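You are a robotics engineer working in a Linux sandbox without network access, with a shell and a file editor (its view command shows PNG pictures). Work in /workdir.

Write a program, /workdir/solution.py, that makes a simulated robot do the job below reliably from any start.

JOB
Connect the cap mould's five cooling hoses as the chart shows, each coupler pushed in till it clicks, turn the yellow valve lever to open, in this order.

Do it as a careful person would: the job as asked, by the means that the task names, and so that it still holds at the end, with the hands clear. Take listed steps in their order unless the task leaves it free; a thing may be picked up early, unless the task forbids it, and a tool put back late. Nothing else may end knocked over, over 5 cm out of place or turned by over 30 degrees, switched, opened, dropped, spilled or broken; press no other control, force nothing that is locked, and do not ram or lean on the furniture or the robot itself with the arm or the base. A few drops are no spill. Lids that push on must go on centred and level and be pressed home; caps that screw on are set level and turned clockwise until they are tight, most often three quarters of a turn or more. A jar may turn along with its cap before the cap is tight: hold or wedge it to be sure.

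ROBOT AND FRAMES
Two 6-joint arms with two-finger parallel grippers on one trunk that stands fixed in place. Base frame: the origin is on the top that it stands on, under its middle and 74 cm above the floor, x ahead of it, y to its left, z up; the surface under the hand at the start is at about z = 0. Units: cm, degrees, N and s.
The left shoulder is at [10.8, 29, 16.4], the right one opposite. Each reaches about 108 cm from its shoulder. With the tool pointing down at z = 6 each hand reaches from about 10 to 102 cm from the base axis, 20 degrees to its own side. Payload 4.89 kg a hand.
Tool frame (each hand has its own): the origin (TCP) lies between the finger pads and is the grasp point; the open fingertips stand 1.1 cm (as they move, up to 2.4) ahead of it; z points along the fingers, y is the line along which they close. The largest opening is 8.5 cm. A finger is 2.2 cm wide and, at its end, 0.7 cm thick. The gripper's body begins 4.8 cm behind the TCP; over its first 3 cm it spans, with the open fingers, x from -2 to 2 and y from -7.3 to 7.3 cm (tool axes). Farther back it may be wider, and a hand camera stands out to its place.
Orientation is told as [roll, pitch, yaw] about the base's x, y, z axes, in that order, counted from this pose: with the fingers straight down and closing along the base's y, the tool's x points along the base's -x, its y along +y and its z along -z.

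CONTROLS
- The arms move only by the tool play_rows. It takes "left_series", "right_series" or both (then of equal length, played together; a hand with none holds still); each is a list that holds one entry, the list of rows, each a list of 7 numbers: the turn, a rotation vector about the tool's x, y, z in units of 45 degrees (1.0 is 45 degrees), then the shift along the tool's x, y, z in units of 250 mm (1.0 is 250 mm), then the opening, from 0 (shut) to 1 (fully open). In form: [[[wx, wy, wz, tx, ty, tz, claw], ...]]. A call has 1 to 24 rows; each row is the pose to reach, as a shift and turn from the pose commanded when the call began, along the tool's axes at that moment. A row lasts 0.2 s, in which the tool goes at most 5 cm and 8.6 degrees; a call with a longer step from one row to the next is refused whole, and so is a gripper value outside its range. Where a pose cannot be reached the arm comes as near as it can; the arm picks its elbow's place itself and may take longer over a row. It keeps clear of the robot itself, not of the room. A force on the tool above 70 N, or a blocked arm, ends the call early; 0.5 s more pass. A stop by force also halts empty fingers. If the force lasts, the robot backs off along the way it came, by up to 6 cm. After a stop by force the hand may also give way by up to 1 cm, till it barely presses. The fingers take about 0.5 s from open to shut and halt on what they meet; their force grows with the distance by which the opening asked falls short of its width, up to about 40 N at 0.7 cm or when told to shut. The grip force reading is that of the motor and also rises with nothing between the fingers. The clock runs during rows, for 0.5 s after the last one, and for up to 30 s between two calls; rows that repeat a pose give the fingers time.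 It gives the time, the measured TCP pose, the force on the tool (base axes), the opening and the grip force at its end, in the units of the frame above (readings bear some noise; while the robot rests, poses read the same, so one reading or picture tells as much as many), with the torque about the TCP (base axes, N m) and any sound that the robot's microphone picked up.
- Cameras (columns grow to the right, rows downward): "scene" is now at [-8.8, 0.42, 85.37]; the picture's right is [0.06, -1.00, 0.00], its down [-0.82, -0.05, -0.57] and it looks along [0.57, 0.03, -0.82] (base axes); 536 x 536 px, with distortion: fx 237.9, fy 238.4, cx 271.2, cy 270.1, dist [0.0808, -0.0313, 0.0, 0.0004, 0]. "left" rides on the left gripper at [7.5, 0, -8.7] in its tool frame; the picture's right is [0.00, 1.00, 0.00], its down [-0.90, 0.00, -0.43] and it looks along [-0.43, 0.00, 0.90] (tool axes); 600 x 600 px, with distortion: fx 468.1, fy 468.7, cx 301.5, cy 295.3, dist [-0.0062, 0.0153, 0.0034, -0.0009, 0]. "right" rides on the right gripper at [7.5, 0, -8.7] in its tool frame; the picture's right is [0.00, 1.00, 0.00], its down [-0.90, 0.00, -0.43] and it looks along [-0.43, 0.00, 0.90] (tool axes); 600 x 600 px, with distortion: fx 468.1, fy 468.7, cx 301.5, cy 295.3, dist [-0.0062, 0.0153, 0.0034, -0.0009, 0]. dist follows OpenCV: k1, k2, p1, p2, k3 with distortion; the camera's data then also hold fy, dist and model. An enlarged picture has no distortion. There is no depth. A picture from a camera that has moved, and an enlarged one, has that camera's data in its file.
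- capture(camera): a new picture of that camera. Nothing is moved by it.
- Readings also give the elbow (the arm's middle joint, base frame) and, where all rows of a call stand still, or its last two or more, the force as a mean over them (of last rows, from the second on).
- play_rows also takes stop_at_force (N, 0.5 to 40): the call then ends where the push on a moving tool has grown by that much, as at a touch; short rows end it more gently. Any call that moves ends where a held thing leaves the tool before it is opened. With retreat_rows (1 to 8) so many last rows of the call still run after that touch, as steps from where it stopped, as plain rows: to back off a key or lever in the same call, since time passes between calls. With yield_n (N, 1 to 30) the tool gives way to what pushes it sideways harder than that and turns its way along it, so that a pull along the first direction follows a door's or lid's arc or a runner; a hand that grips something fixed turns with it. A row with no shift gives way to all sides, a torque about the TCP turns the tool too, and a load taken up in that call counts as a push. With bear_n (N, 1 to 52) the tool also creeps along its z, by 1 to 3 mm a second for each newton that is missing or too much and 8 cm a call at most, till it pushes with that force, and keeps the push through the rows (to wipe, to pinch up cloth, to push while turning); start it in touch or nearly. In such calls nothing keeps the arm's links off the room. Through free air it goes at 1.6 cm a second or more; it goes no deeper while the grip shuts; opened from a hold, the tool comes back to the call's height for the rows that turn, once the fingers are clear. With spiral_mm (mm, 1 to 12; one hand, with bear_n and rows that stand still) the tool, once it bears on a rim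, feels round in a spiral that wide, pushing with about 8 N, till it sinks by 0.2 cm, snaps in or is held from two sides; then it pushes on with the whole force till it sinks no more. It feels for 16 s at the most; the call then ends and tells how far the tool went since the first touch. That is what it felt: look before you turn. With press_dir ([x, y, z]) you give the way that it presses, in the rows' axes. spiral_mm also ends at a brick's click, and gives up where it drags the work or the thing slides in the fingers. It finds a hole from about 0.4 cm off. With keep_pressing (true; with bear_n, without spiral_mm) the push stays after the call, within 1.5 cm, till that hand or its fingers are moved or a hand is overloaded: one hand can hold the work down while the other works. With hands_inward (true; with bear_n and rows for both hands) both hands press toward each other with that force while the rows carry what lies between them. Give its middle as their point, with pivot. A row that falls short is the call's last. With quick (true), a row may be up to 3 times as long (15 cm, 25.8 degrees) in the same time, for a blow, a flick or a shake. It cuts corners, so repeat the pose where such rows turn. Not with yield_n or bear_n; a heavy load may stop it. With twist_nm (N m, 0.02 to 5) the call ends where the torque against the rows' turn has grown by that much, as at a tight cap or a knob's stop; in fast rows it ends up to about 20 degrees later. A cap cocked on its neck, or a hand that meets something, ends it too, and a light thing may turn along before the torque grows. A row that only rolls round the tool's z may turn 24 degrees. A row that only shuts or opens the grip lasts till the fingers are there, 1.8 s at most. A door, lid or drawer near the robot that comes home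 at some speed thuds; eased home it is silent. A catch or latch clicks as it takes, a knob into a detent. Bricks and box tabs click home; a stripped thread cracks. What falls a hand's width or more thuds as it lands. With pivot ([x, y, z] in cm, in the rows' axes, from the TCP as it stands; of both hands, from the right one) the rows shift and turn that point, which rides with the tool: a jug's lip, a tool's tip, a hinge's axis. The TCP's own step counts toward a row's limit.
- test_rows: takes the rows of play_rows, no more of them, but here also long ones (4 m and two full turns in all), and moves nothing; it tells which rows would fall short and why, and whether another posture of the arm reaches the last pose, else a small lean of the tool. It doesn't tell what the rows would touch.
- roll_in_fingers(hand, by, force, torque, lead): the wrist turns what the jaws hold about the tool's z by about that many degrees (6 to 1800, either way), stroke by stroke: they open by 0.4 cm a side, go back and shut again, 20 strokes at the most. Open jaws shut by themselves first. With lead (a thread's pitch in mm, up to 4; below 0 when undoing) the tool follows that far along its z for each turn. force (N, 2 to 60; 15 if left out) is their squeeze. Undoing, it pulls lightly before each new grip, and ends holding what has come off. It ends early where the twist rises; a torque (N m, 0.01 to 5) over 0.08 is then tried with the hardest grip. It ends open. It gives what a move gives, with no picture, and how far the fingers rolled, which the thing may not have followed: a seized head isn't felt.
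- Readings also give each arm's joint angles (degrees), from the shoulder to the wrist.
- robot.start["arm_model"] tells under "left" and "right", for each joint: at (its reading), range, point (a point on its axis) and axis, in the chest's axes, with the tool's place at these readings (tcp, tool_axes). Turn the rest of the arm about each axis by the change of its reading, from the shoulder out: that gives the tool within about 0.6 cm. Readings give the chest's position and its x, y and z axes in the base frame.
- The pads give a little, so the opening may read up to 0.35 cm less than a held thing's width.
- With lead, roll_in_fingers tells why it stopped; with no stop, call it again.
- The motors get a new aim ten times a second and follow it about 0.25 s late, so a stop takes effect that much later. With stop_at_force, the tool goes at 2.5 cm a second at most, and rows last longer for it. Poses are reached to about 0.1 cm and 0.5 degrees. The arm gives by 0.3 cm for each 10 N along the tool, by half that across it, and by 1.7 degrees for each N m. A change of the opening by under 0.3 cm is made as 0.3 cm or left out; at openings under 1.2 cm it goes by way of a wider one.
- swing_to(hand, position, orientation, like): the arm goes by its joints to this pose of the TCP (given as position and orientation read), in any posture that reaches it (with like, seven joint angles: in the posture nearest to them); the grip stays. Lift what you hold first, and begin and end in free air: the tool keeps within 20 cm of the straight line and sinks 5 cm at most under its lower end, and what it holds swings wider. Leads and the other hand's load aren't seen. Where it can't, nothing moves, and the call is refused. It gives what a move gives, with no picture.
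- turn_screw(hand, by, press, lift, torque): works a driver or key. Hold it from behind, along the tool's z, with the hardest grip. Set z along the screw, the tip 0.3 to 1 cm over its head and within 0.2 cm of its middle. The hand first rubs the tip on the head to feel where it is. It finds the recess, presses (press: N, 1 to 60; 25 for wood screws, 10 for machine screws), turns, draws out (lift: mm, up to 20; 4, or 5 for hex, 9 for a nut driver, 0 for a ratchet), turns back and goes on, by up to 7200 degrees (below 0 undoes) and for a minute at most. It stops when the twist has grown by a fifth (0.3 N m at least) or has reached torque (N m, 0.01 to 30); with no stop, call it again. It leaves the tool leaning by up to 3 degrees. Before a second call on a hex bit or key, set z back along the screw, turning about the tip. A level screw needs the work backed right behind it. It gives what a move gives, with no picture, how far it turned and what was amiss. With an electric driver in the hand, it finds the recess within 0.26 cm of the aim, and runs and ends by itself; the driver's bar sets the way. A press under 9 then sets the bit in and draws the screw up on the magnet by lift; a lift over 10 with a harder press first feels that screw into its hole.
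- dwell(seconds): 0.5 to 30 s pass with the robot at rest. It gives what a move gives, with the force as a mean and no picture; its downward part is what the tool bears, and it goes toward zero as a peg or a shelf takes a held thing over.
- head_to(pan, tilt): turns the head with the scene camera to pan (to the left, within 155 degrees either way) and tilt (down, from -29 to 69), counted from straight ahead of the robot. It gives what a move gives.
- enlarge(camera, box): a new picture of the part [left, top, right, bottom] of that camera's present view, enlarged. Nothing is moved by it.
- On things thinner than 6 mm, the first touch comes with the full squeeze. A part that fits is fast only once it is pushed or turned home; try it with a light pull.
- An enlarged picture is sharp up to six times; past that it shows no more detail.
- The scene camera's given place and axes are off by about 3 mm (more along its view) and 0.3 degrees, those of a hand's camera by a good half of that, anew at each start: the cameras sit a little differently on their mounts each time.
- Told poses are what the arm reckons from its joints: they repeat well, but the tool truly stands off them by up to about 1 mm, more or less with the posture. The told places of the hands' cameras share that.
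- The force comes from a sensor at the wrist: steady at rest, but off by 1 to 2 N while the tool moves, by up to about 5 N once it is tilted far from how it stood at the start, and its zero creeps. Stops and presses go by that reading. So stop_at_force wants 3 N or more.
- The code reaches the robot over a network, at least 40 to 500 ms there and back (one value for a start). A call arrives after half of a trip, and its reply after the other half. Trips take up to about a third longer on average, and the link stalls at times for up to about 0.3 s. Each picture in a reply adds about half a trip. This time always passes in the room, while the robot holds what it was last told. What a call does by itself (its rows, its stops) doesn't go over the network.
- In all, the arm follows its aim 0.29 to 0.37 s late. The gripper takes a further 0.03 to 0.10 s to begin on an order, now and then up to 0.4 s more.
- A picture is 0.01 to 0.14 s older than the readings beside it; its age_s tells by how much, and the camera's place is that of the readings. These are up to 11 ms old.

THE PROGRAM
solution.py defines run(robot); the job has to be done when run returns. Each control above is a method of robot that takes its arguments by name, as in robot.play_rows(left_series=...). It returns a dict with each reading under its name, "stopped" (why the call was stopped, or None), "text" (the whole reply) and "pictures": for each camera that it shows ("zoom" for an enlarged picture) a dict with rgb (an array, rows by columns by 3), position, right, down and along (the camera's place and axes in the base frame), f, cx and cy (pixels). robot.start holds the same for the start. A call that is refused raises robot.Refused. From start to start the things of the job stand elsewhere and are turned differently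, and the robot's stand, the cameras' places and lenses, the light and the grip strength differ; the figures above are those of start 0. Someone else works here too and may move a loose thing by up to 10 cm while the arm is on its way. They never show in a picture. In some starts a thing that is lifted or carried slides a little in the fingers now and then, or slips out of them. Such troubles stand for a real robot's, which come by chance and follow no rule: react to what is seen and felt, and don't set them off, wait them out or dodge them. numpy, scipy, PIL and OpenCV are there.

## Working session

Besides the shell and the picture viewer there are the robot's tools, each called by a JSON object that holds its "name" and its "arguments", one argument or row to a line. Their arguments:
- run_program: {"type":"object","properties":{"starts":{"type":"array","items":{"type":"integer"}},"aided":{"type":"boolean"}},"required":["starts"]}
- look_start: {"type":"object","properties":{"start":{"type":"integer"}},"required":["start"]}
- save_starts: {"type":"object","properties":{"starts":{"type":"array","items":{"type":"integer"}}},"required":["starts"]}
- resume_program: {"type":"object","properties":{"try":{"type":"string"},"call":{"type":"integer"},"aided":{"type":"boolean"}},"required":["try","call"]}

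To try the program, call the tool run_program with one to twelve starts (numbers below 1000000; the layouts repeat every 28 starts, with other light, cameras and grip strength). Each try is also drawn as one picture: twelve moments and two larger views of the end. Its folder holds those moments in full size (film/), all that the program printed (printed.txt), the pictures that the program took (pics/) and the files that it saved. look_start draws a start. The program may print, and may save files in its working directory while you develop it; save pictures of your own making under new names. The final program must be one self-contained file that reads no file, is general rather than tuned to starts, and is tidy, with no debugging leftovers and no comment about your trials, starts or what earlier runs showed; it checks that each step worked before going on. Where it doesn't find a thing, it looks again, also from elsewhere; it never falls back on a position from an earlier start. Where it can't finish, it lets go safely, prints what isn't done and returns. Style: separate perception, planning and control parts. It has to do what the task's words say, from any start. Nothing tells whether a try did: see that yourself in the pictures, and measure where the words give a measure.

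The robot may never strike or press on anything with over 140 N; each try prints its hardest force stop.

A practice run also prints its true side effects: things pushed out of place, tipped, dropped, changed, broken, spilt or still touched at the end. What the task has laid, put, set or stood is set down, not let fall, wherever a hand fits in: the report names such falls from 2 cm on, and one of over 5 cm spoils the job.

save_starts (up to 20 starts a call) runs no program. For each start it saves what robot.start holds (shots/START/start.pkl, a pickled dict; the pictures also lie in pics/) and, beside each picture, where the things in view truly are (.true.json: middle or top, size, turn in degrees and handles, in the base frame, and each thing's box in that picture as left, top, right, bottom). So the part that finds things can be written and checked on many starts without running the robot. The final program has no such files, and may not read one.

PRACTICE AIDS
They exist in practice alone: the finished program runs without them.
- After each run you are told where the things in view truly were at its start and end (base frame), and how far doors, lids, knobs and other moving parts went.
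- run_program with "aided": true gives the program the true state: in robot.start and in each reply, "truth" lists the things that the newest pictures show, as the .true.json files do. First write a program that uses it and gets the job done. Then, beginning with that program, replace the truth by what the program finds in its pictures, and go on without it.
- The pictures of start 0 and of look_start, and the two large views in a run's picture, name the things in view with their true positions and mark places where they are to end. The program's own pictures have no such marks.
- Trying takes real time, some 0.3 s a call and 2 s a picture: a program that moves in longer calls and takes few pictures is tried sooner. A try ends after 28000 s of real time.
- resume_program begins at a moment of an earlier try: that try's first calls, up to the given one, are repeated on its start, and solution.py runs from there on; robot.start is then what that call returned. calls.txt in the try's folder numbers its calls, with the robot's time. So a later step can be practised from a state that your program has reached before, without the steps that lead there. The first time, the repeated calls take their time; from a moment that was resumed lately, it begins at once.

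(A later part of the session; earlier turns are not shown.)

{"name": "run_program", "arguments": {
  "starts": [42014,43037,44074,45112,46151,47189,48228,49267,50307,51345,52383,53422]
}}

```text
start 42014: the program ran to its end; ended at 502 s after 233 calls; force stops 0; side effects: none; picture: runs/026_start42014/film.png
truly, at the start (base frame, cm): blue hose middle [34.2, 37.1, 0.5]; blue hose coupler middle [35.8, 54.4, 0.9], turned 175.0 degrees; blue hose coupler middle [32.7, 19.7, 0.9], turned -5.0 degrees; blue hose middle [22.8, 24.3, 0.5]; blue hose coupler middle [25.7, 7.2, 0.9], turned 9.0 degrees; red hose middle [29.3, -20.7, 0.5]; red hose coupler middle [31.6, -3.5, 0.9], turned -8.0 degrees; red hose coupler middle [26.7, -37.9, 0.9], turned 172.0 degrees; red hose middle [16.4, -11.3, 0.5]; red hose coupler middle [11.4, 5.4, 0.9], turned 16.0 degrees; red hose coupler middle [21.2, -28.0, 0.9], turned -164.0 degrees; black hose middle [11.2, 11.4, 0.5]; black hose coupler middle [5.5, 27.9, 0.9], turned 19.0 degrees; black hose coupler middle [16.8, -5.1, 0.9], turned -161.0 degrees; yellow valve lever middle [39.0, 34.6, 12.6], turned to 0.0 degrees (shut 0.0, open 90.0)
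truly, at the end (base frame, cm): blue hose middle [26.8, 24.1, 3.7]; blue hose coupler middle [35.0, 33.7, 4.0], turned 91.0 degrees; blue hose coupler middle [35.0, 14.5, 4.0], turned 90.0 degrees; blue hose middle [25.9, 24.3, 3.1]; blue hose coupler middle [34.9, 29.3, 4.0], turned 87.0 degrees; blue hose coupler middle [35.0, 19.0, 4.0], turned 91.0 degrees; red hose middle [25.8, -13.0, 3.0]; red hose coupler middle [34.9, -7.9, 3.9], turned -24.0 degrees; red hose coupler middle [35.0, -18.3, 3.9], turned -151.0 degrees; red hose middle [26.8, -13.2, 4.1]; red hose coupler middle [35.0, -3.5, 4.0], turned 91.0 degrees; red hose coupler middle [35.0, -22.7, 4.0], turned 89.0 degrees; black hose middle [25.7, 5.4, 3.3]; black hose coupler middle [35.0, 10.0, 4.0], turned -88.0 degrees; black hose coupler middle [35.0, 1.0, 4.0], turned -90.0 degrees; yellow valve lever middle [35.9, 31.5, 12.6], turned to 90.0 degrees (shut 0.0, open 90.0)
truly, parts that move: yellow valve lever turns from 0 (shut) to 90 (open) degrees: 0 at the start, 0 to 90 on the way, 90 at the end
Chart: blue A-2, blue B-1, black 3-4, red 5-D, red 6-C
lay blue
connect blue B 1
lay blue
connect blue A 2
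lay red
connect red C 6
lay red
lay red
connect red D 5
lay black
connect black 3 4
The valve is open.

start 43037: the program ran to its end; ended at 545 s after 247 calls; force stops 0; side effects: none; picture: runs/026_start43037/film.png
truly, at the start (base frame, cm): blue hose middle [35.0, 26.7, 0.5]; blue hose coupler middle [35.1, 44.1, 0.9], turned -180.0 degrees; blue hose coupler middle [35.2, 9.3, 0.9], turned 0.0 degrees; blue hose middle [28.1, 21.3, 0.5]; blue hose coupler middle [26.5, 38.7, 0.9], turned -174.0 degrees; blue hose coupler middle [29.9, 4.0, 0.9], turned 6.0 degrees; red hose middle [38.6, -26.8, 0.5]; red hose coupler middle [36.8, -9.5, 0.9], turned 6.0 degrees; red hose coupler middle [40.2, -44.2, 0.9], turned -174.0 degrees; red hose middle [27.6, -13.8, 0.5]; red hose coupler middle [25.0, 3.4, 0.9], turned 8.0 degrees; red hose coupler middle [30.1, -31.0, 0.9], turned -172.0 degrees; black hose middle [18.9, -1.3, 0.5]; black hose coupler middle [18.9, 16.1, 0.9], turned 0.0 degrees; black hose coupler middle [18.7, -18.7, 0.9], turned 180.0 degrees; yellow valve lever middle [44.0, 29.6, 12.6], turned to 0.0 degrees (shut 0.0, open 90.0)
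truly, at the end (base frame, cm): blue hose middle [31.9, 19.2, 3.7]; blue hose coupler middle [40.0, 28.7, 4.0], turned 90.0 degrees; blue hose coupler middle [40.0, 9.5, 4.0], turned 89.0 degrees; blue hose middle [30.9, 19.2, 3.0]; blue hose coupler middle [40.0, 24.3, 4.0], turned 85.0 degrees; blue hose coupler middle [40.0, 14.0, 4.0], turned 91.0 degrees; red hose middle [31.7, -18.2, 3.6]; red hose coupler middle [40.0, -8.6, 4.0], turned -84.0 degrees; red hose coupler middle [40.0, -27.7, 4.0], turned -96.0 degrees; red hose middle [30.8, -18.2, 2.9]; red hose coupler middle [40.0, -13.0, 4.0], turned -90.0 degrees; red hose coupler middle [39.9, -23.3, 4.0], turned -95.0 degrees; black hose middle [30.7, 0.5, 3.3]; black hose coupler middle [40.0, 5.0, 4.0], turned -86.0 degrees; black hose coupler middle [40.0, -4.0, 4.0], turned -90.0 degrees; yellow valve lever middle [40.9, 26.5, 12.6], turned to 90.0 degrees (shut 0.0, open 90.0)
truly, parts that move: yellow valve lever turns from 0 (shut) to 90 (open) degrees: 0 at the start, 0 to 90 on the way, 90 at the end
Chart: blue A-2, blue B-1, black 3-4, red 5-D, red 6-C
connect red C 6
lay blue
connect blue B 1
lay red
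connect red D 5
lay blue
connect blue A 2
  setback: no click at socket A
connect blue A 2
connect black 3 4
  setback: no click at socket 4
finish black 4
The valve is open.

start 44074: the program ran to its end; ended at 501 s after 209 calls; force stops 0; side effects: none; picture: runs/026_start44074/film.png
truly, at the start (base frame, cm): blue hose middle [36.5, 22.2, 0.5]; blue hose coupler middle [39.5, 39.4, 0.9], turned 171.0 degrees; blue hose coupler middle [33.7, 5.1, 0.9], turned -9.0 degrees; blue hose middle [16.7, -4.4, 1.7]; blue hose coupler middle [14.6, -21.6, 0.9], turned -8.0 degrees; blue hose coupler middle [18.2, 12.9, 1.0], turned -169.0 degrees; red hose middle [33.8, -28.5, 0.5]; red hose coupler middle [31.5, -11.2, 0.9], turned 7.0 degrees; red hose coupler middle [36.0, -45.7, 0.9], turned -173.0 degrees; red hose middle [23.1, -16.3, 0.5]; red hose coupler middle [17.1, 0.1, 0.9], turned 20.0 degrees; red hose coupler middle [28.9, -32.7, 0.9], turned -161.0 degrees; black hose middle [21.0, 13.0, 0.6]; black hose coupler middle [12.1, -2.0, 0.9], turned -30.0 degrees; black hose coupler middle [30.2, 27.8, 0.9], turned 148.0 degrees; yellow valve lever middle [44.0, 24.6, 12.6], turned to 0.0 degrees (shut 0.0, open 90.0)
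truly, at the end (base frame, cm): blue hose middle [30.8, 14.2, 3.2]; blue hose coupler middle [40.0, 19.3, 4.0], turned 84.0 degrees; blue hose coupler middle [40.0, 9.0, 4.0], turned 94.0 degrees; blue hose middle [31.8, 14.2, 4.1]; blue hose coupler middle [39.9, 4.6, 4.0], turned 90.0 degrees; blue hose coupler middle [40.0, 23.7, 4.0], turned 90.0 degrees; red hose middle [30.8, -23.1, 3.3]; red hose coupler middle [40.0, -18.0, 4.0], turned -89.0 degrees; red hose coupler middle [40.0, -28.3, 4.0], turned -90.0 degrees; red hose middle [31.8, -23.1, 3.8]; red hose coupler middle [40.0, -13.5, 4.0], turned -90.0 degrees; red hose coupler middle [40.0, -32.7, 4.0], turned -90.0 degrees; black hose middle [30.8, -4.6, 3.3]; black hose coupler middle [40.0, -9.0, 4.0], turned 89.0 degrees; black hose coupler middle [40.0, 0.0, 4.0], turned 93.0 degrees; yellow valve lever middle [40.9, 21.5, 12.6], turned to 90.0 degrees (shut 0.0, open 90.0)
truly, parts that move: yellow valve lever turns from 0 (shut) to 90 (open) degrees: 0 at the start, 0 to 90 on the way, 90 at the end
Chart: blue A-2, blue B-1, black 3-4, red 5-D, red 6-C
connect red C 6
lay blue
connect blue B 1
lay blue
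connect blue A 2
lay red
connect red D 5
lay black
connect black 3 4
The valve is open.

start 45112: the program ran to its end; ended at 451 s after 222 calls; force stops 0; side effects: none; picture: runs/026_start45112/film.png
truly, at the start (base frame, cm): blue hose middle [37.7, 22.7, 0.5]; blue hose coupler middle [42.2, 39.5, 0.9], turned 165.0 degrees; blue hose coupler middle [33.3, 5.8, 0.9], turned -15.0 degrees; blue hose middle [22.9, 15.3, 0.5]; blue hose coupler middle [20.0, 32.5, 0.9], turned -170.0 degrees; blue hose coupler middle [26.0, -1.8, 0.9], turned 10.0 degrees; red hose middle [27.0, -23.1, 0.7]; red hose coupler middle [31.3, -6.3, 0.9], turned -15.0 degrees; red hose coupler middle [21.5, -39.6, 0.9], turned 162.0 degrees; red hose middle [38.3, -34.5, 0.5]; red hose coupler middle [36.0, -17.3, 0.9], turned 9.0 degrees; red hose coupler middle [39.3, -51.9, 0.9], turned -179.0 degrees; black hose middle [22.1, -7.4, 0.5]; black hose coupler middle [21.9, 10.0, 0.9], turned 1.0 degrees; black hose coupler middle [22.2, -24.8, 0.9], turned -180.0 degrees; yellow valve lever middle [44.0, 24.6, 12.6], turned to 0.0 degrees (shut 0.0, open 90.0)
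truly, at the end (base frame, cm): blue hose middle [31.9, 14.2, 3.7]; blue hose coupler middle [40.0, 23.7, 4.0], turned 90.0 degrees; blue hose coupler middle [40.0, 4.5, 4.0], turned 92.0 degrees; blue hose middle [30.9, 14.2, 3.0]; blue hose coupler middle [39.9, 19.3, 4.0], turned 85.0 degrees; blue hose coupler middle [40.0, 9.0, 4.0], turned 92.0 degrees; red hose middle [30.8, -23.2, 3.0]; red hose coupler middle [40.0, -18.0, 4.0], turned -89.0 degrees; red hose coupler middle [39.9, -28.3, 4.0], turned -90.0 degrees; red hose middle [31.8, -23.1, 3.7]; red hose coupler middle [40.0, -13.5, 4.0], turned -90.0 degrees; red hose coupler middle [40.0, -32.7, 4.0], turned -91.0 degrees; black hose middle [30.7, -4.6, 3.3]; black hose coupler middle [40.0, 0.0, 4.0], turned -90.0 degrees; black hose coupler middle [40.0, -9.0, 4.0], turned -92.0 degrees; yellow valve lever middle [40.9, 21.5, 12.6], turned to 90.0 degrees (shut 0.0, open 90.0)
truly, parts that move: yellow valve lever turns from 0 (shut) to 90 (open) degrees: 0 at the start, 0 to 90 on the way, 90 at the end
Chart: blue A-2, blue B-1, black 3-4, red 5-D, red 6-C
lay red
connect red C 6
lay blue
connect blue B 1
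lay red
connect red D 5
lay blue
connect blue A 2
lay black
connect black 3 4
The valve is open.

start 46151: the program ran to its end; ended at 488 s after 223 calls; force stops 0; side effects: none; picture: runs/026_start46151/film.png
truly, at the start (base frame, cm): blue hose middle [39.0, 19.8, 0.5]; blue hose coupler middle [41.4, 37.0, 0.9], turned 172.0 degrees; blue hose coupler middle [36.8, 2.5, 0.9], turned -8.0 degrees; blue hose middle [28.8, 26.6, 0.5]; blue hose coupler middle [30.9, 43.9, 0.9], turned 173.0 degrees; blue hose coupler middle [26.8, 9.4, 0.9], turned -7.0 degrees; red hose middle [39.8, -26.3, 0.5]; red hose coupler middle [37.1, -9.2, 0.9], turned 9.0 degrees; red hose coupler middle [42.4, -43.6, 0.9], turned -171.0 degrees; red hose middle [16.3, -12.7, 0.5]; red hose coupler middle [16.9, 4.7, 0.9], turned -2.0 degrees; red hose coupler middle [15.6, -30.1, 0.9], turned 178.0 degrees; black hose middle [27.8, -4.6, 0.5]; black hose coupler middle [31.1, 12.5, 0.9], turned -11.0 degrees; black hose coupler middle [24.3, -21.6, 0.9], turned 169.0 degrees; yellow valve lever middle [44.0, 29.6, 12.6], turned to 0.0 degrees (shut 0.0, open 90.0)
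truly, at the end (base frame, cm): blue hose middle [30.8, 19.0, 3.1]; blue hose coupler middle [40.0, 13.9, 4.0], turned 87.0 degrees; blue hose coupler middle [40.0, 24.3, 4.0], turned 93.0 degrees; blue hose middle [31.9, 19.2, 3.7]; blue hose coupler middle [40.0, 28.7, 4.0], turned 90.0 degrees; blue hose coupler middle [40.0, 9.5, 4.0], turned 87.0 degrees; red hose middle [30.8, -18.1, 3.0]; red hose coupler middle [40.0, -13.0, 4.0], turned -89.0 degrees; red hose coupler middle [40.0, -23.3, 4.0], turned -91.0 degrees; red hose middle [31.8, -18.2, 3.7]; red hose coupler middle [40.0, -8.5, 4.0], turned -78.0 degrees; red hose coupler middle [40.0, -27.7, 4.0], turned -91.0 degrees; black hose middle [30.7, 0.4, 3.3]; black hose coupler middle [40.0, 5.0, 4.0], turned -90.0 degrees; black hose coupler middle [40.0, -4.0, 4.0], turned -90.0 degrees; yellow valve lever middle [40.9, 26.5, 12.6], turned to 90.0 degrees (shut 0.0, open 90.0)
truly, parts that move: yellow valve lever turns from 0 (shut) to 90 (open) degrees: 0 at the start, 0 to 90 on the way, 90 at the end
Chart: blue A-2, blue B-1, black 3-4, red 5-D, red 6-C
lay red
connect red C 6
lay blue
connect blue B 1
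lay black
connect black 3 4
lay blue
connect blue A 2
lay red
connect red D 5
The valve is open.

start 47189: the program ran to its end; ended at 494 s after 238 calls; force stops 0; side effects: none; picture: runs/026_start47189/film.png
truly, at the start (base frame, cm): blue hose middle [37.9, 25.3, 0.6]; blue hose coupler middle [41.9, 42.2, 0.9], turned 167.0 degrees; blue hose coupler middle [34.7, 8.2, 0.9], turned -11.0 degrees; blue hose middle [23.4, 19.8, 0.5]; blue hose coupler middle [19.6, 36.8, 0.9], turned -167.0 degrees; blue hose coupler middle [27.4, 2.9, 0.9], turned 13.0 degrees; red hose middle [34.6, -22.5, 0.5]; red hose coupler middle [34.5, -5.1, 0.9], turned -1.0 degrees; red hose coupler middle [34.5, -39.9, 0.9], turned 180.0 degrees; red hose middle [39.3, -30.5, 0.5]; red hose coupler middle [35.8, -13.5, 0.9], turned 5.0 degrees; red hose coupler middle [45.8, -46.5, 0.9], turned -151.0 degrees; black hose middle [21.4, 2.2, 0.5]; black hose coupler middle [19.1, 19.4, 0.9], turned 7.0 degrees; black hose coupler middle [23.6, -15.1, 0.9], turned -173.0 degrees; yellow valve lever middle [44.0, 29.6, 12.6], turned to 0.0 degrees (shut 0.0, open 90.0)
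truly, at the end (base frame, cm): blue hose middle [31.8, 19.1, 3.7]; blue hose coupler middle [40.0, 9.5, 4.0], turned 90.0 degrees; blue hose coupler middle [40.0, 28.7, 4.0], turned 94.0 degrees; blue hose middle [30.9, 19.2, 3.0]; blue hose coupler middle [39.9, 24.3, 4.0], turned 85.0 degrees; blue hose coupler middle [40.0, 14.0, 4.0], turned 91.0 degrees; red hose middle [31.8, -18.1, 3.6]; red hose coupler middle [40.0, -8.5, 4.0], turned -88.0 degrees; red hose coupler middle [40.0, -27.7, 4.0], turned -113.0 degrees; red hose middle [30.8, -18.2, 2.9]; red hose coupler middle [40.0, -13.0, 4.0], turned -90.0 degrees; red hose coupler middle [40.0, -23.3, 4.0], turned -91.0 degrees; black hose middle [30.7, 0.4, 3.3]; black hose coupler middle [40.0, 5.0, 4.0], turned -89.0 degrees; black hose coupler middle [40.0, -4.0, 4.0], turned -90.0 degrees; yellow valve lever middle [40.9, 26.5, 12.6], turned to 90.0 degrees (shut 0.0, open 90.0)
truly, parts that move: yellow valve lever turns from 0 (shut) to 90 (open) degrees: 0 at the start, 0 to 90 on the way, 90 at the end
Chart: blue A-2, blue B-1, black 3-4, red 5-D, red 6-C
lay blue
connect blue B 1
  setback: no click at socket B
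connect blue B 1
lay red
connect red C 6
lay blue
connect blue A 2
lay red
connect red D 5
connect black 3 4
The valve is open.

start 48228: the program ran to its end; ended at 457 s after 209 calls; force stops 0; side effects: none; picture: runs/026_start48228/film.png
truly, at the start (base frame, cm): blue hose middle [34.3, 23.2, 0.5]; blue hose coupler middle [35.6, 40.5, 0.9], turned 176.0 degrees; blue hose coupler middle [33.2, 5.8, 0.9], turned -4.0 degrees; blue hose middle [27.4, 30.1, 0.5]; blue hose coupler middle [26.7, 12.7, 0.9], turned -3.0 degrees; red hose middle [24.5, -15.2, 0.5]; red hose coupler middle [24.0, 2.2, 0.9], turned 2.0 degrees; red hose coupler middle [24.9, -32.6, 0.9], turned -178.0 degrees; red hose middle [17.6, -20.7, 0.5]; red hose coupler middle [18.2, -3.3, 0.9], turned -2.0 degrees; red hose coupler middle [16.9, -38.1, 0.9], turned 178.0 degrees; black hose middle [21.1, -1.8, 0.5]; black hose coupler middle [20.6, 15.6, 0.9], turned 1.0 degrees; black hose coupler middle [21.3, -19.2, 0.9], turned -179.0 degrees; yellow valve lever middle [44.0, 29.6, 12.6], turned to 0.0 degrees (shut 0.0, open 90.0); door lever middle [72.2, 76.1, 28.1], turned to -0.0 degrees (shut 0.0, open 40.0)
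truly, at the end (base frame, cm): blue hose middle [30.9, 19.1, 3.0]; blue hose coupler middle [40.0, 24.3, 4.0], turned 88.0 degrees; blue hose coupler middle [40.0, 14.0, 4.0], turned 96.0 degrees; blue hose middle [31.8, 19.1, 3.6]; blue hose coupler middle [40.0, 28.7, 4.0], turned 88.0 degrees; blue hose coupler middle [40.0, 9.5, 4.0], turned 91.0 degrees; red hose middle [30.8, -18.2, 3.0]; red hose coupler middle [40.0, -13.0, 4.0], turned -88.0 degrees; red hose coupler middle [40.0, -23.3, 4.0], turned -98.0 degrees; red hose middle [31.8, -18.1, 3.7]; red hose coupler middle [40.0, -27.7, 4.0], turned -86.0 degrees; red hose coupler middle [40.0, -8.5, 4.0], turned -86.0 degrees; black hose middle [30.8, 0.5, 3.3]; black hose coupler middle [40.0, 5.0, 4.0], turned -79.0 degrees; black hose coupler middle [40.0, -4.0, 4.0], turned -104.0 degrees; yellow valve lever middle [40.9, 26.5, 12.6], turned to 90.0 degrees (shut 0.0, open 90.0)
truly, parts that move: yellow valve lever turns from 0 (shut) to 90 (open) degrees: 0 at the start, 0 to 90 on the way, 90 at the end; door lever turns from 0 (shut) to 40 (open) degrees: -0 at the start, -0 to -0 on the way, -0 at the end
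Chart: blue A-2, blue B-1, black 3-4, red 5-D, red 6-C
connect blue B 1
lay blue
connect blue A 2
lay red
connect red C 6
lay red
connect red D 5
connect black 3 4
The valve is open.

start 49267: the program ran to its end; ended at 429 s after 212 calls; force stops 0; side effects: none; picture: runs/026_start49267/film.png
truly, at the start (base frame, cm): blue hose middle [32.2, 16.7, 0.5]; blue hose coupler middle [31.3, 34.1, 0.9], turned -177.0 degrees; blue hose coupler middle [33.2, -0.7, 0.9], turned 3.0 degrees; blue hose middle [38.6, 16.5, 0.5]; blue hose coupler middle [39.5, 33.9, 0.9], turned 177.0 degrees; blue hose coupler middle [37.8, -0.9, 0.9], turned -3.0 degrees; red hose middle [24.1, -15.4, 0.5]; red hose coupler middle [24.0, 2.0, 0.9], turned 0.0 degrees; red hose coupler middle [23.9, -32.8, 0.9], turned 180.0 degrees; red hose middle [18.1, -20.1, 0.5]; red hose coupler middle [17.1, -2.7, 0.9], turned 3.0 degrees; red hose coupler middle [19.0, -37.5, 0.9], turned -177.0 degrees; black hose middle [19.0, 7.6, 0.5]; black hose coupler middle [15.7, 24.7, 0.9], turned 11.0 degrees; black hose coupler middle [22.1, -9.5, 0.9], turned -169.0 degrees; yellow valve lever middle [44.0, 24.6, 12.6], turned to 0.0 degrees (shut 0.0, open 90.0)
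truly, at the end (base frame, cm): blue hose middle [30.8, 14.1, 3.0]; blue hose coupler middle [39.9, 19.3, 4.0], turned 86.0 degrees; blue hose coupler middle [40.0, 8.9, 4.0], turned 96.0 degrees; blue hose middle [31.8, 14.0, 3.7]; blue hose coupler middle [40.0, 23.7, 4.0], turned -89.0 degrees; blue hose coupler middle [40.0, 4.5, 4.0], turned -91.0 degrees; red hose middle [30.8, -23.1, 2.9]; red hose coupler middle [40.0, -18.0, 4.0], turned -79.0 degrees; red hose coupler middle [40.0, -28.3, 4.0], turned -92.0 degrees; red hose middle [31.8, -23.2, 3.6]; red hose coupler middle [40.0, -13.5, 4.0], turned -88.0 degrees; red hose coupler middle [40.0, -32.7, 4.0], turned -91.0 degrees; black hose middle [30.8, -4.6, 3.3]; black hose coupler middle [40.0, 0.0, 4.0], turned -86.0 degrees; black hose coupler middle [40.0, -9.0, 4.0], turned -89.0 degrees; yellow valve lever middle [40.9, 21.5, 12.6], turned to 90.0 degrees (shut 0.0, open 90.0)
truly, parts that move: yellow valve lever turns from 0 (shut) to 90 (open) degrees: 0 at the start, 0 to 90 on the way, 90 at the end
Chart: blue A-2, blue B-1, black 3-4, red 5-D, red 6-C
connect blue B 1
lay blue
lay blue
connect blue A 2
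lay red
connect red C 6
lay red
connect red D 5
connect black 3 4
The valve is open.

start 50307: the program ran to its end; ended at 406 s after 208 calls; force stops 0; side effects: none; picture: runs/026_start50307/film.png
truly, at the start (base frame, cm): blue hose middle [33.7, 17.5, 0.5]; blue hose coupler middle [34.6, 34.9, 0.9], turned 177.0 degrees; blue hose coupler middle [33.0, 0.1, 0.9], turned -3.0 degrees; blue hose middle [28.6, 25.0, 0.5]; blue hose coupler middle [26.5, 42.3, 0.9], turned -173.0 degrees; blue hose coupler middle [31.0, 7.8, 0.9], turned 7.0 degrees; red hose middle [25.7, -17.8, 0.6]; red hose coupler middle [28.0, -0.6, 0.9], turned 173.0 degrees; red hose coupler middle [23.8, -35.1, 0.9], turned -7.0 degrees; red hose middle [18.7, -28.1, 0.6]; red hose coupler middle [18.4, -10.7, 0.9], turned -177.0 degrees; red hose coupler middle [18.0, -45.5, 0.9], turned -5.0 degrees; black hose middle [14.9, -4.7, 0.5]; black hose coupler middle [25.6, 9.0, 0.9], turned -34.0 degrees; black hose coupler middle [2.9, -17.3, 0.9], turned 134.0 degrees; yellow valve lever middle [44.0, 24.6, 12.6], turned to 0.0 degrees (shut 0.0, open 90.0)
truly, at the end (base frame, cm): blue hose middle [30.8, 14.2, 3.3]; blue hose coupler middle [40.0, 19.3, 4.0], turned -50.0 degrees; blue hose coupler middle [40.0, 9.0, 4.0], turned -96.0 degrees; blue hose middle [31.9, 14.1, 3.9]; blue hose coupler middle [40.0, 23.7, 4.0], turned 91.0 degrees; blue hose coupler middle [40.0, 4.5, 4.0], turned 89.0 degrees; red hose middle [30.8, -23.1, 3.2]; red hose coupler middle [40.0, -18.0, 4.0], turned 88.0 degrees; red hose coupler middle [40.0, -28.3, 4.0], turned 91.0 degrees; red hose middle [31.7, -23.1, 3.8]; red hose coupler middle [40.0, -13.5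, 4.0], turned -89.0 degrees; red hose coupler middle [40.0, -32.7, 4.0], turned -91.0 degrees; black hose middle [30.8, -4.5, 3.3]; black hose coupler middle [40.0, 0.0, 4.0], turned -81.0 degrees; black hose coupler middle [40.0, -9.0, 4.0], turned -92.0 degrees; yellow valve lever middle [40.9, 21.5, 12.6], turned to 90.0 degrees (shut 0.0, open 90.0)
truly, parts that move: yellow valve lever turns from 0 (shut) to 90 (open) degrees: 0 at the start, 0 to 90 on the way, 90 at the end
Chart: blue A-2, blue B-1, black 3-4, red 5-D, red 6-C
lay blue
connect blue B 1
connect blue A 2
lay red
connect red C 6
lay red
connect red D 5
lay black
connect black 3 4
The valve is open.

start 51345: the program ran to its end; ended at 412 s after 196 calls; force stops 0; side effects: none; picture: runs/026_start51345/film.png
truly, at the start (base frame, cm): blue hose middle [37.8, 26.8, 0.5]; blue hose coupler middle [38.2, 44.2, 0.9], turned 179.0 degrees; blue hose coupler middle [37.5, 9.4, 0.9], turned -1.0 degrees; blue hose middle [30.6, 33.2, 0.5]; blue hose coupler middle [32.6, 50.5, 0.9], turned 174.0 degrees; blue hose coupler middle [28.7, 15.9, 0.9], turned -6.0 degrees; red hose middle [42.6, -5.3, 0.5]; red hose coupler middle [43.0, 12.1, 0.9], turned -2.0 degrees; red hose coupler middle [41.9, -22.7, 0.9], turned 178.0 degrees; red hose middle [19.4, -9.1, 0.5]; red hose coupler middle [14.1, 7.5, 0.9], turned 17.0 degrees; red hose coupler middle [24.5, -25.7, 0.9], turned -163.0 degrees; black hose middle [25.0, 13.7, 0.5]; black hose coupler middle [28.7, 30.7, 0.9], turned -12.0 degrees; black hose coupler middle [21.2, -3.3, 0.9], turned 168.0 degrees; yellow valve lever middle [49.0, 34.6, 12.6], turned to 0.0 degrees (shut 0.0, open 90.0)
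truly, at the end (base frame, cm): blue hose middle [35.9, 24.1, 3.0]; blue hose coupler middle [45.0, 29.3, 4.0], turned 88.0 degrees; blue hose coupler middle [45.0, 19.0, 4.0], turned 92.0 degrees; blue hose middle [36.8, 24.1, 3.7]; blue hose coupler middle [45.0, 33.7, 4.0], turned 88.0 degrees; blue hose coupler middle [45.0, 14.5, 4.0], turned 90.0 degrees; red hose middle [35.8, -13.1, 3.0]; red hose coupler middle [45.0, -8.0, 4.0], turned -90.0 degrees; red hose coupler middle [45.0, -18.3, 4.0], turned -90.0 degrees; red hose middle [36.8, -13.1, 3.7]; red hose coupler middle [45.0, -3.5, 4.0], turned -90.0 degrees; red hose coupler middle [45.0, -22.7, 4.0], turned -91.0 degrees; black hose middle [35.7, 5.4, 3.3]; black hose coupler middle [45.0, 10.0, 4.0], turned -89.0 degrees; black hose coupler middle [45.0, 1.0, 4.0], turned -90.0 degrees; yellow valve lever middle [45.9, 31.5, 12.6], turned to 90.0 degrees (shut 0.0, open 90.0)
truly, parts that move: yellow valve lever turns from 0 (shut) to 90 (open) degrees: 0 at the start, 0 to 90 on the way, 90 at the end
Chart: blue A-2, blue B-1, black 3-4, red 5-D, red 6-C
lay red
connect blue B 1
connect red C 6
lay blue
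connect blue A 2
lay red
connect red D 5
connect black 3 4
The valve is open.

start 52383: the program ran to its end; ended at 403 s after 196 calls; force stops 0; side effects: none; picture: runs/026_start52383/film.png
truly, at the start (base frame, cm): blue hose middle [40.8, 37.3, 0.6]; blue hose coupler middle [45.0, 54.2, 0.9], turned -14.0 degrees; blue hose coupler middle [36.7, 20.4, 0.9], turned 167.0 degrees; blue hose middle [34.1, 25.3, 0.6]; blue hose coupler middle [38.4, 42.2, 0.9], turned -16.0 degrees; blue hose coupler middle [30.4, 8.3, 0.9], turned 169.0 degrees; red hose middle [35.0, -18.0, 0.5]; red hose coupler middle [35.2, -0.6, 0.9], turned -1.0 degrees; red hose coupler middle [34.6, -35.4, 0.9], turned 179.0 degrees; red hose middle [24.2, -2.8, 0.5]; red hose coupler middle [23.3, 14.5, 0.9], turned 3.0 degrees; red hose coupler middle [24.9, -20.2, 0.9], turned -177.0 degrees; black hose middle [16.5, 4.1, 0.5]; black hose coupler middle [14.7, 21.4, 0.9], turned 6.0 degrees; black hose coupler middle [18.2, -13.3, 0.9], turned -174.0 degrees; yellow valve lever middle [44.0, 34.6, 12.6], turned to 0.0 degrees (shut 0.0, open 90.0)
truly, at the end (base frame, cm): blue hose middle [30.9, 24.1, 3.0]; blue hose coupler middle [40.0, 29.3, 4.0], turned 74.0 degrees; blue hose coupler middle [40.0, 19.0, 4.0], turned 98.0 degrees; blue hose middle [31.8, 24.1, 3.7]; blue hose coupler middle [40.0, 33.8, 4.0], turned -85.0 degrees; blue hose coupler middle [40.0, 14.5, 4.0], turned 90.0 degrees; red hose middle [31.8, -13.1, 3.7]; red hose coupler middle [40.0, -3.5, 4.0], turned -90.0 degrees; red hose coupler middle [40.0, -22.7, 4.0], turned -91.0 degrees; red hose middle [30.8, -13.2, 3.0]; red hose coupler middle [40.0, -8.0, 4.0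], turned -89.0 degrees; red hose coupler middle [40.0, -18.3, 4.0], turned -91.0 degrees; black hose middle [30.7, 5.5, 3.3]; black hose coupler middle [40.0, 10.0, 4.0], turned -89.0 degrees; black hose coupler middle [40.0, 1.0, 4.0], turned -90.0 degrees; yellow valve lever middle [40.9, 31.5, 12.6], turned to 90.0 degrees (shut 0.0, open 90.0)
truly, parts that move: yellow valve lever turns from 0 (shut) to 90 (open) degrees: 0 at the start, 0 to 90 on the way, 90 at the end
Chart: blue A-2, blue B-1, black 3-4, red 5-D, red 6-C
connect red C 6
lay blue
connect blue B 1
lay red
connect red D 5
lay blue
connect blue A 2
connect black 3 4
The valve is open.

start 53422: the program ran to its end; ended at 417 s after 182 calls; force stops 0; side effects: none; picture: runs/026_start53422/film.png
truly, at the start (base frame, cm): blue hose middle [44.0, 18.5, 0.5]; blue hose coupler middle [48.7, 35.2, 0.9], turned 165.0 degrees; blue hose coupler middle [39.5, 1.7, 0.9], turned -15.0 degrees; blue hose middle [32.6, 20.3, 0.5]; blue hose coupler middle [35.6, 37.5, 0.9], turned 170.0 degrees; blue hose coupler middle [29.8, 3.1, 0.9], turned -10.0 degrees; red hose middle [40.8, -23.1, 0.5]; red hose coupler middle [40.2, -5.7, 0.9], turned 1.0 degrees; red hose coupler middle [41.1, -40.5, 0.9], turned -179.0 degrees; red hose middle [35.2, -35.0, 0.5]; red hose coupler middle [30.5, -18.3, 0.9], turned 15.0 degrees; red hose coupler middle [39.6, -51.9, 0.9], turned -165.0 degrees; black hose middle [19.3, 1.6, 0.5]; black hose coupler middle [13.6, 18.1, 0.9], turned 19.0 degrees; black hose coupler middle [24.9, -14.9, 0.9], turned -161.0 degrees; yellow valve lever middle [49.0, 19.6, 12.6], turned to 0.0 degrees (shut 0.0, open 90.0)
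truly, at the end (base frame, cm): blue hose middle [36.9, 9.2, 3.7]; blue hose coupler middle [45.0, 18.7, 4.0], turned 90.0 degrees; blue hose coupler middle [45.0, -0.5, 4.0], turned 89.0 degrees; blue hose middle [35.9, 9.2, 3.0]; blue hose coupler middle [44.9, 14.3, 4.0], turned 85.0 degrees; blue hose coupler middle [45.0, 4.0, 4.0], turned 91.0 degrees; red hose middle [36.8, -28.5, 3.8]; red hose coupler middle [45.0, -18.5, 4.0], turned -90.0 degrees; red hose coupler middle [45.0, -37.7, 4.0], turned -91.0 degrees; red hose middle [35.8, -28.1, 3.2]; red hose coupler middle [45.0, -22.9, 4.0], turned -90.0 degrees; red hose coupler middle [44.9, -33.3, 4.0], turned -89.0 degrees; black hose middle [35.7, -9.5, 3.3]; black hose coupler middle [45.0, -5.0, 4.0], turned -89.0 degrees; black hose coupler middle [45.0, -14.0, 4.0], turned -90.0 degrees; yellow valve lever middle [45.9, 16.5, 12.6], turned to 90.0 degrees (shut 0.0, open 90.0)
truly, parts that move: yellow valve lever turns from 0 (shut) to 90 (open) degrees: 0 at the start, 0 to 90 on the way, 90 at the end
Chart: blue A-2, blue B-1, black 3-4, red 5-D, red 6-C
connect red C 6
connect blue B 1
lay blue
connect blue A 2
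lay red
connect red D 5
connect black 3 4
The valve is open.
```

```bash
cd /workdir && cmp solution.py runs/026_start43037/solution.py && echo same && ls runs/026_start47189/pics/*.png | xargs -n1 basename | sed -n 10,26p | tr '\n' ' '; echo; ls runs/026_start43037/pics/*.png | xargs -n1 basename | tail -42 | tr '\n' ' '
```

```text
same
015_zoom.png 016_zoom.png 020_left.png 032_zoom.png 033_zoom.png 039_left.png 040_right.png 045_left.png 046_right.png 050_left.png 069_zoom.png 070_zoom.png 076_left.png 077_right.png 081_left.png 082_right.png 086_left.png 
118_zoom.png 123_right.png 124_left.png 129_right.png 130_left.png 134_right.png 142_left.png 149_zoom.png 150_zoom.png 153_left.png 163_zoom.png 164_zoom.png 169_left.png 170_right.png 175_left.png 176_right.png 179_left.png 195_zoom.png 196_zoom.png 201_left.png 202_right.png 206_left.png 207_right.png 210_left.png 218_right.png 225_zoom.png 226_zoom.png 230_left.png 231_right.png 235_left.png 236_right.png 240_left.png 247_right.png 261_zoom.png 262_zoom.png 265_left.png 269_left.png 272_left.png 279_zoom.png 280_zoom.png 281_zoom.png 289_zoom.png 
```

View /workdir/runs/026_start43037/film.png

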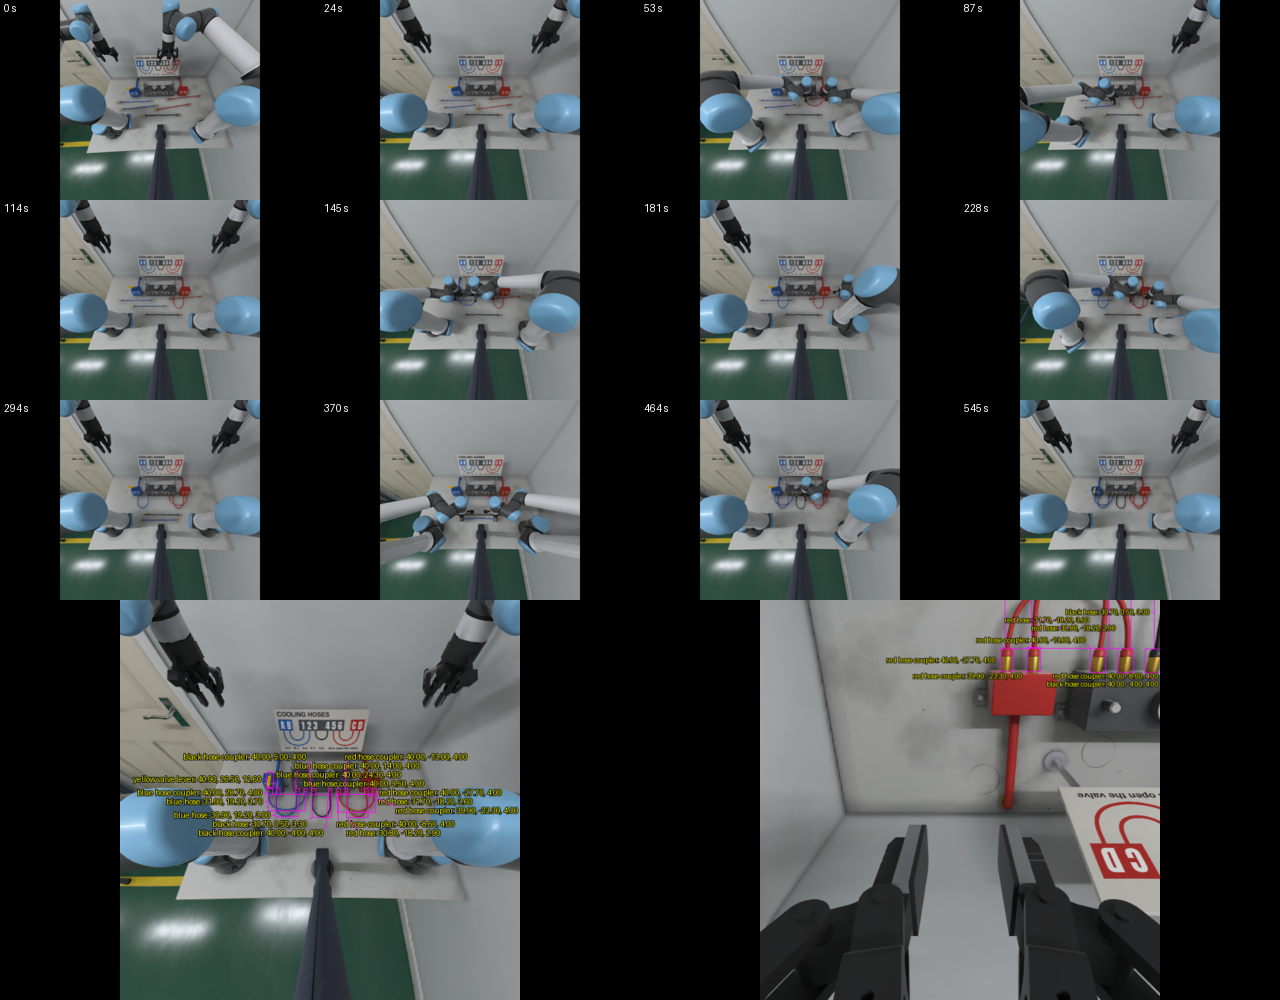

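```bash
cd /workdir && python3 - <<'E'
from PIL import Image, ImageDraw
pairs=[("47189","045_left","050_left","B no click"),("43037","175_left","179_left","A no click"),("43037","236_right","247_right","4 no click"),("47189","081_left","086_left","B good")]
W=300; out=Image.new("RGB",(4*W,2*W))
for i,(s,a,b,t) in enumerate(pairs):
    for j,n in enumerate((a,b)):
        im=Image.open(f"runs/026_start{s}/pics/{n}.png").convert("RGB").crop((170,190,430,450)).resize((W,W),Image.LANCZOS)
        ImageDraw.Draw(im).text((4,4),f"{s} {n} {t}",fill=(255,255,0)); out.paste(im,(i*W,j*W))
out.save("/tmp/jams.png")
E
```

```text
(no output)
```

View /tmp/jams.png

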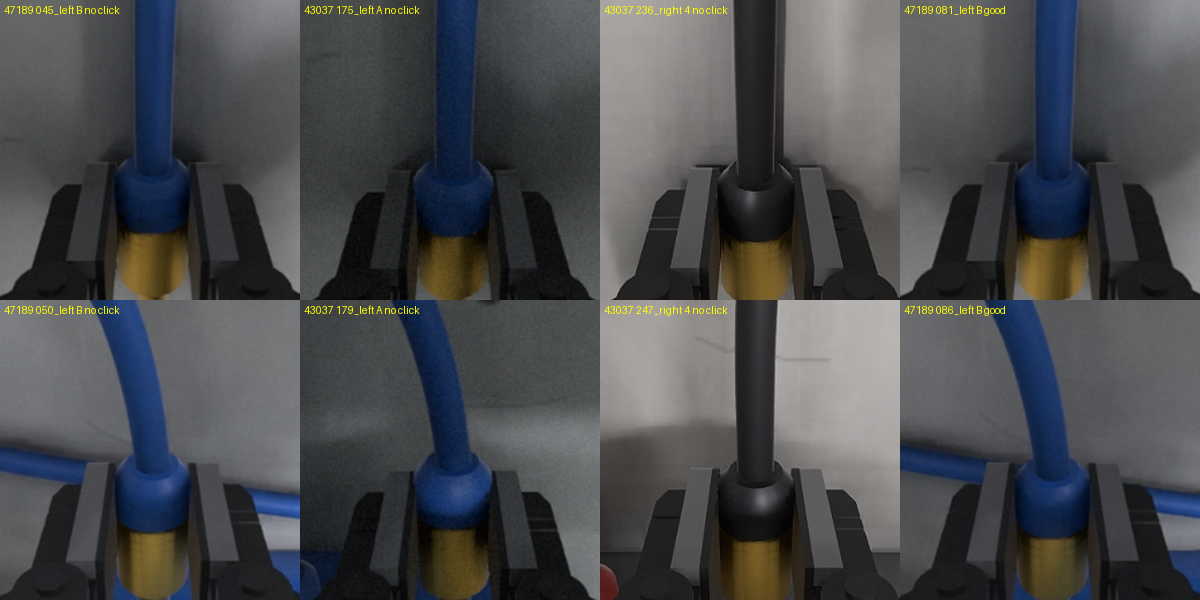

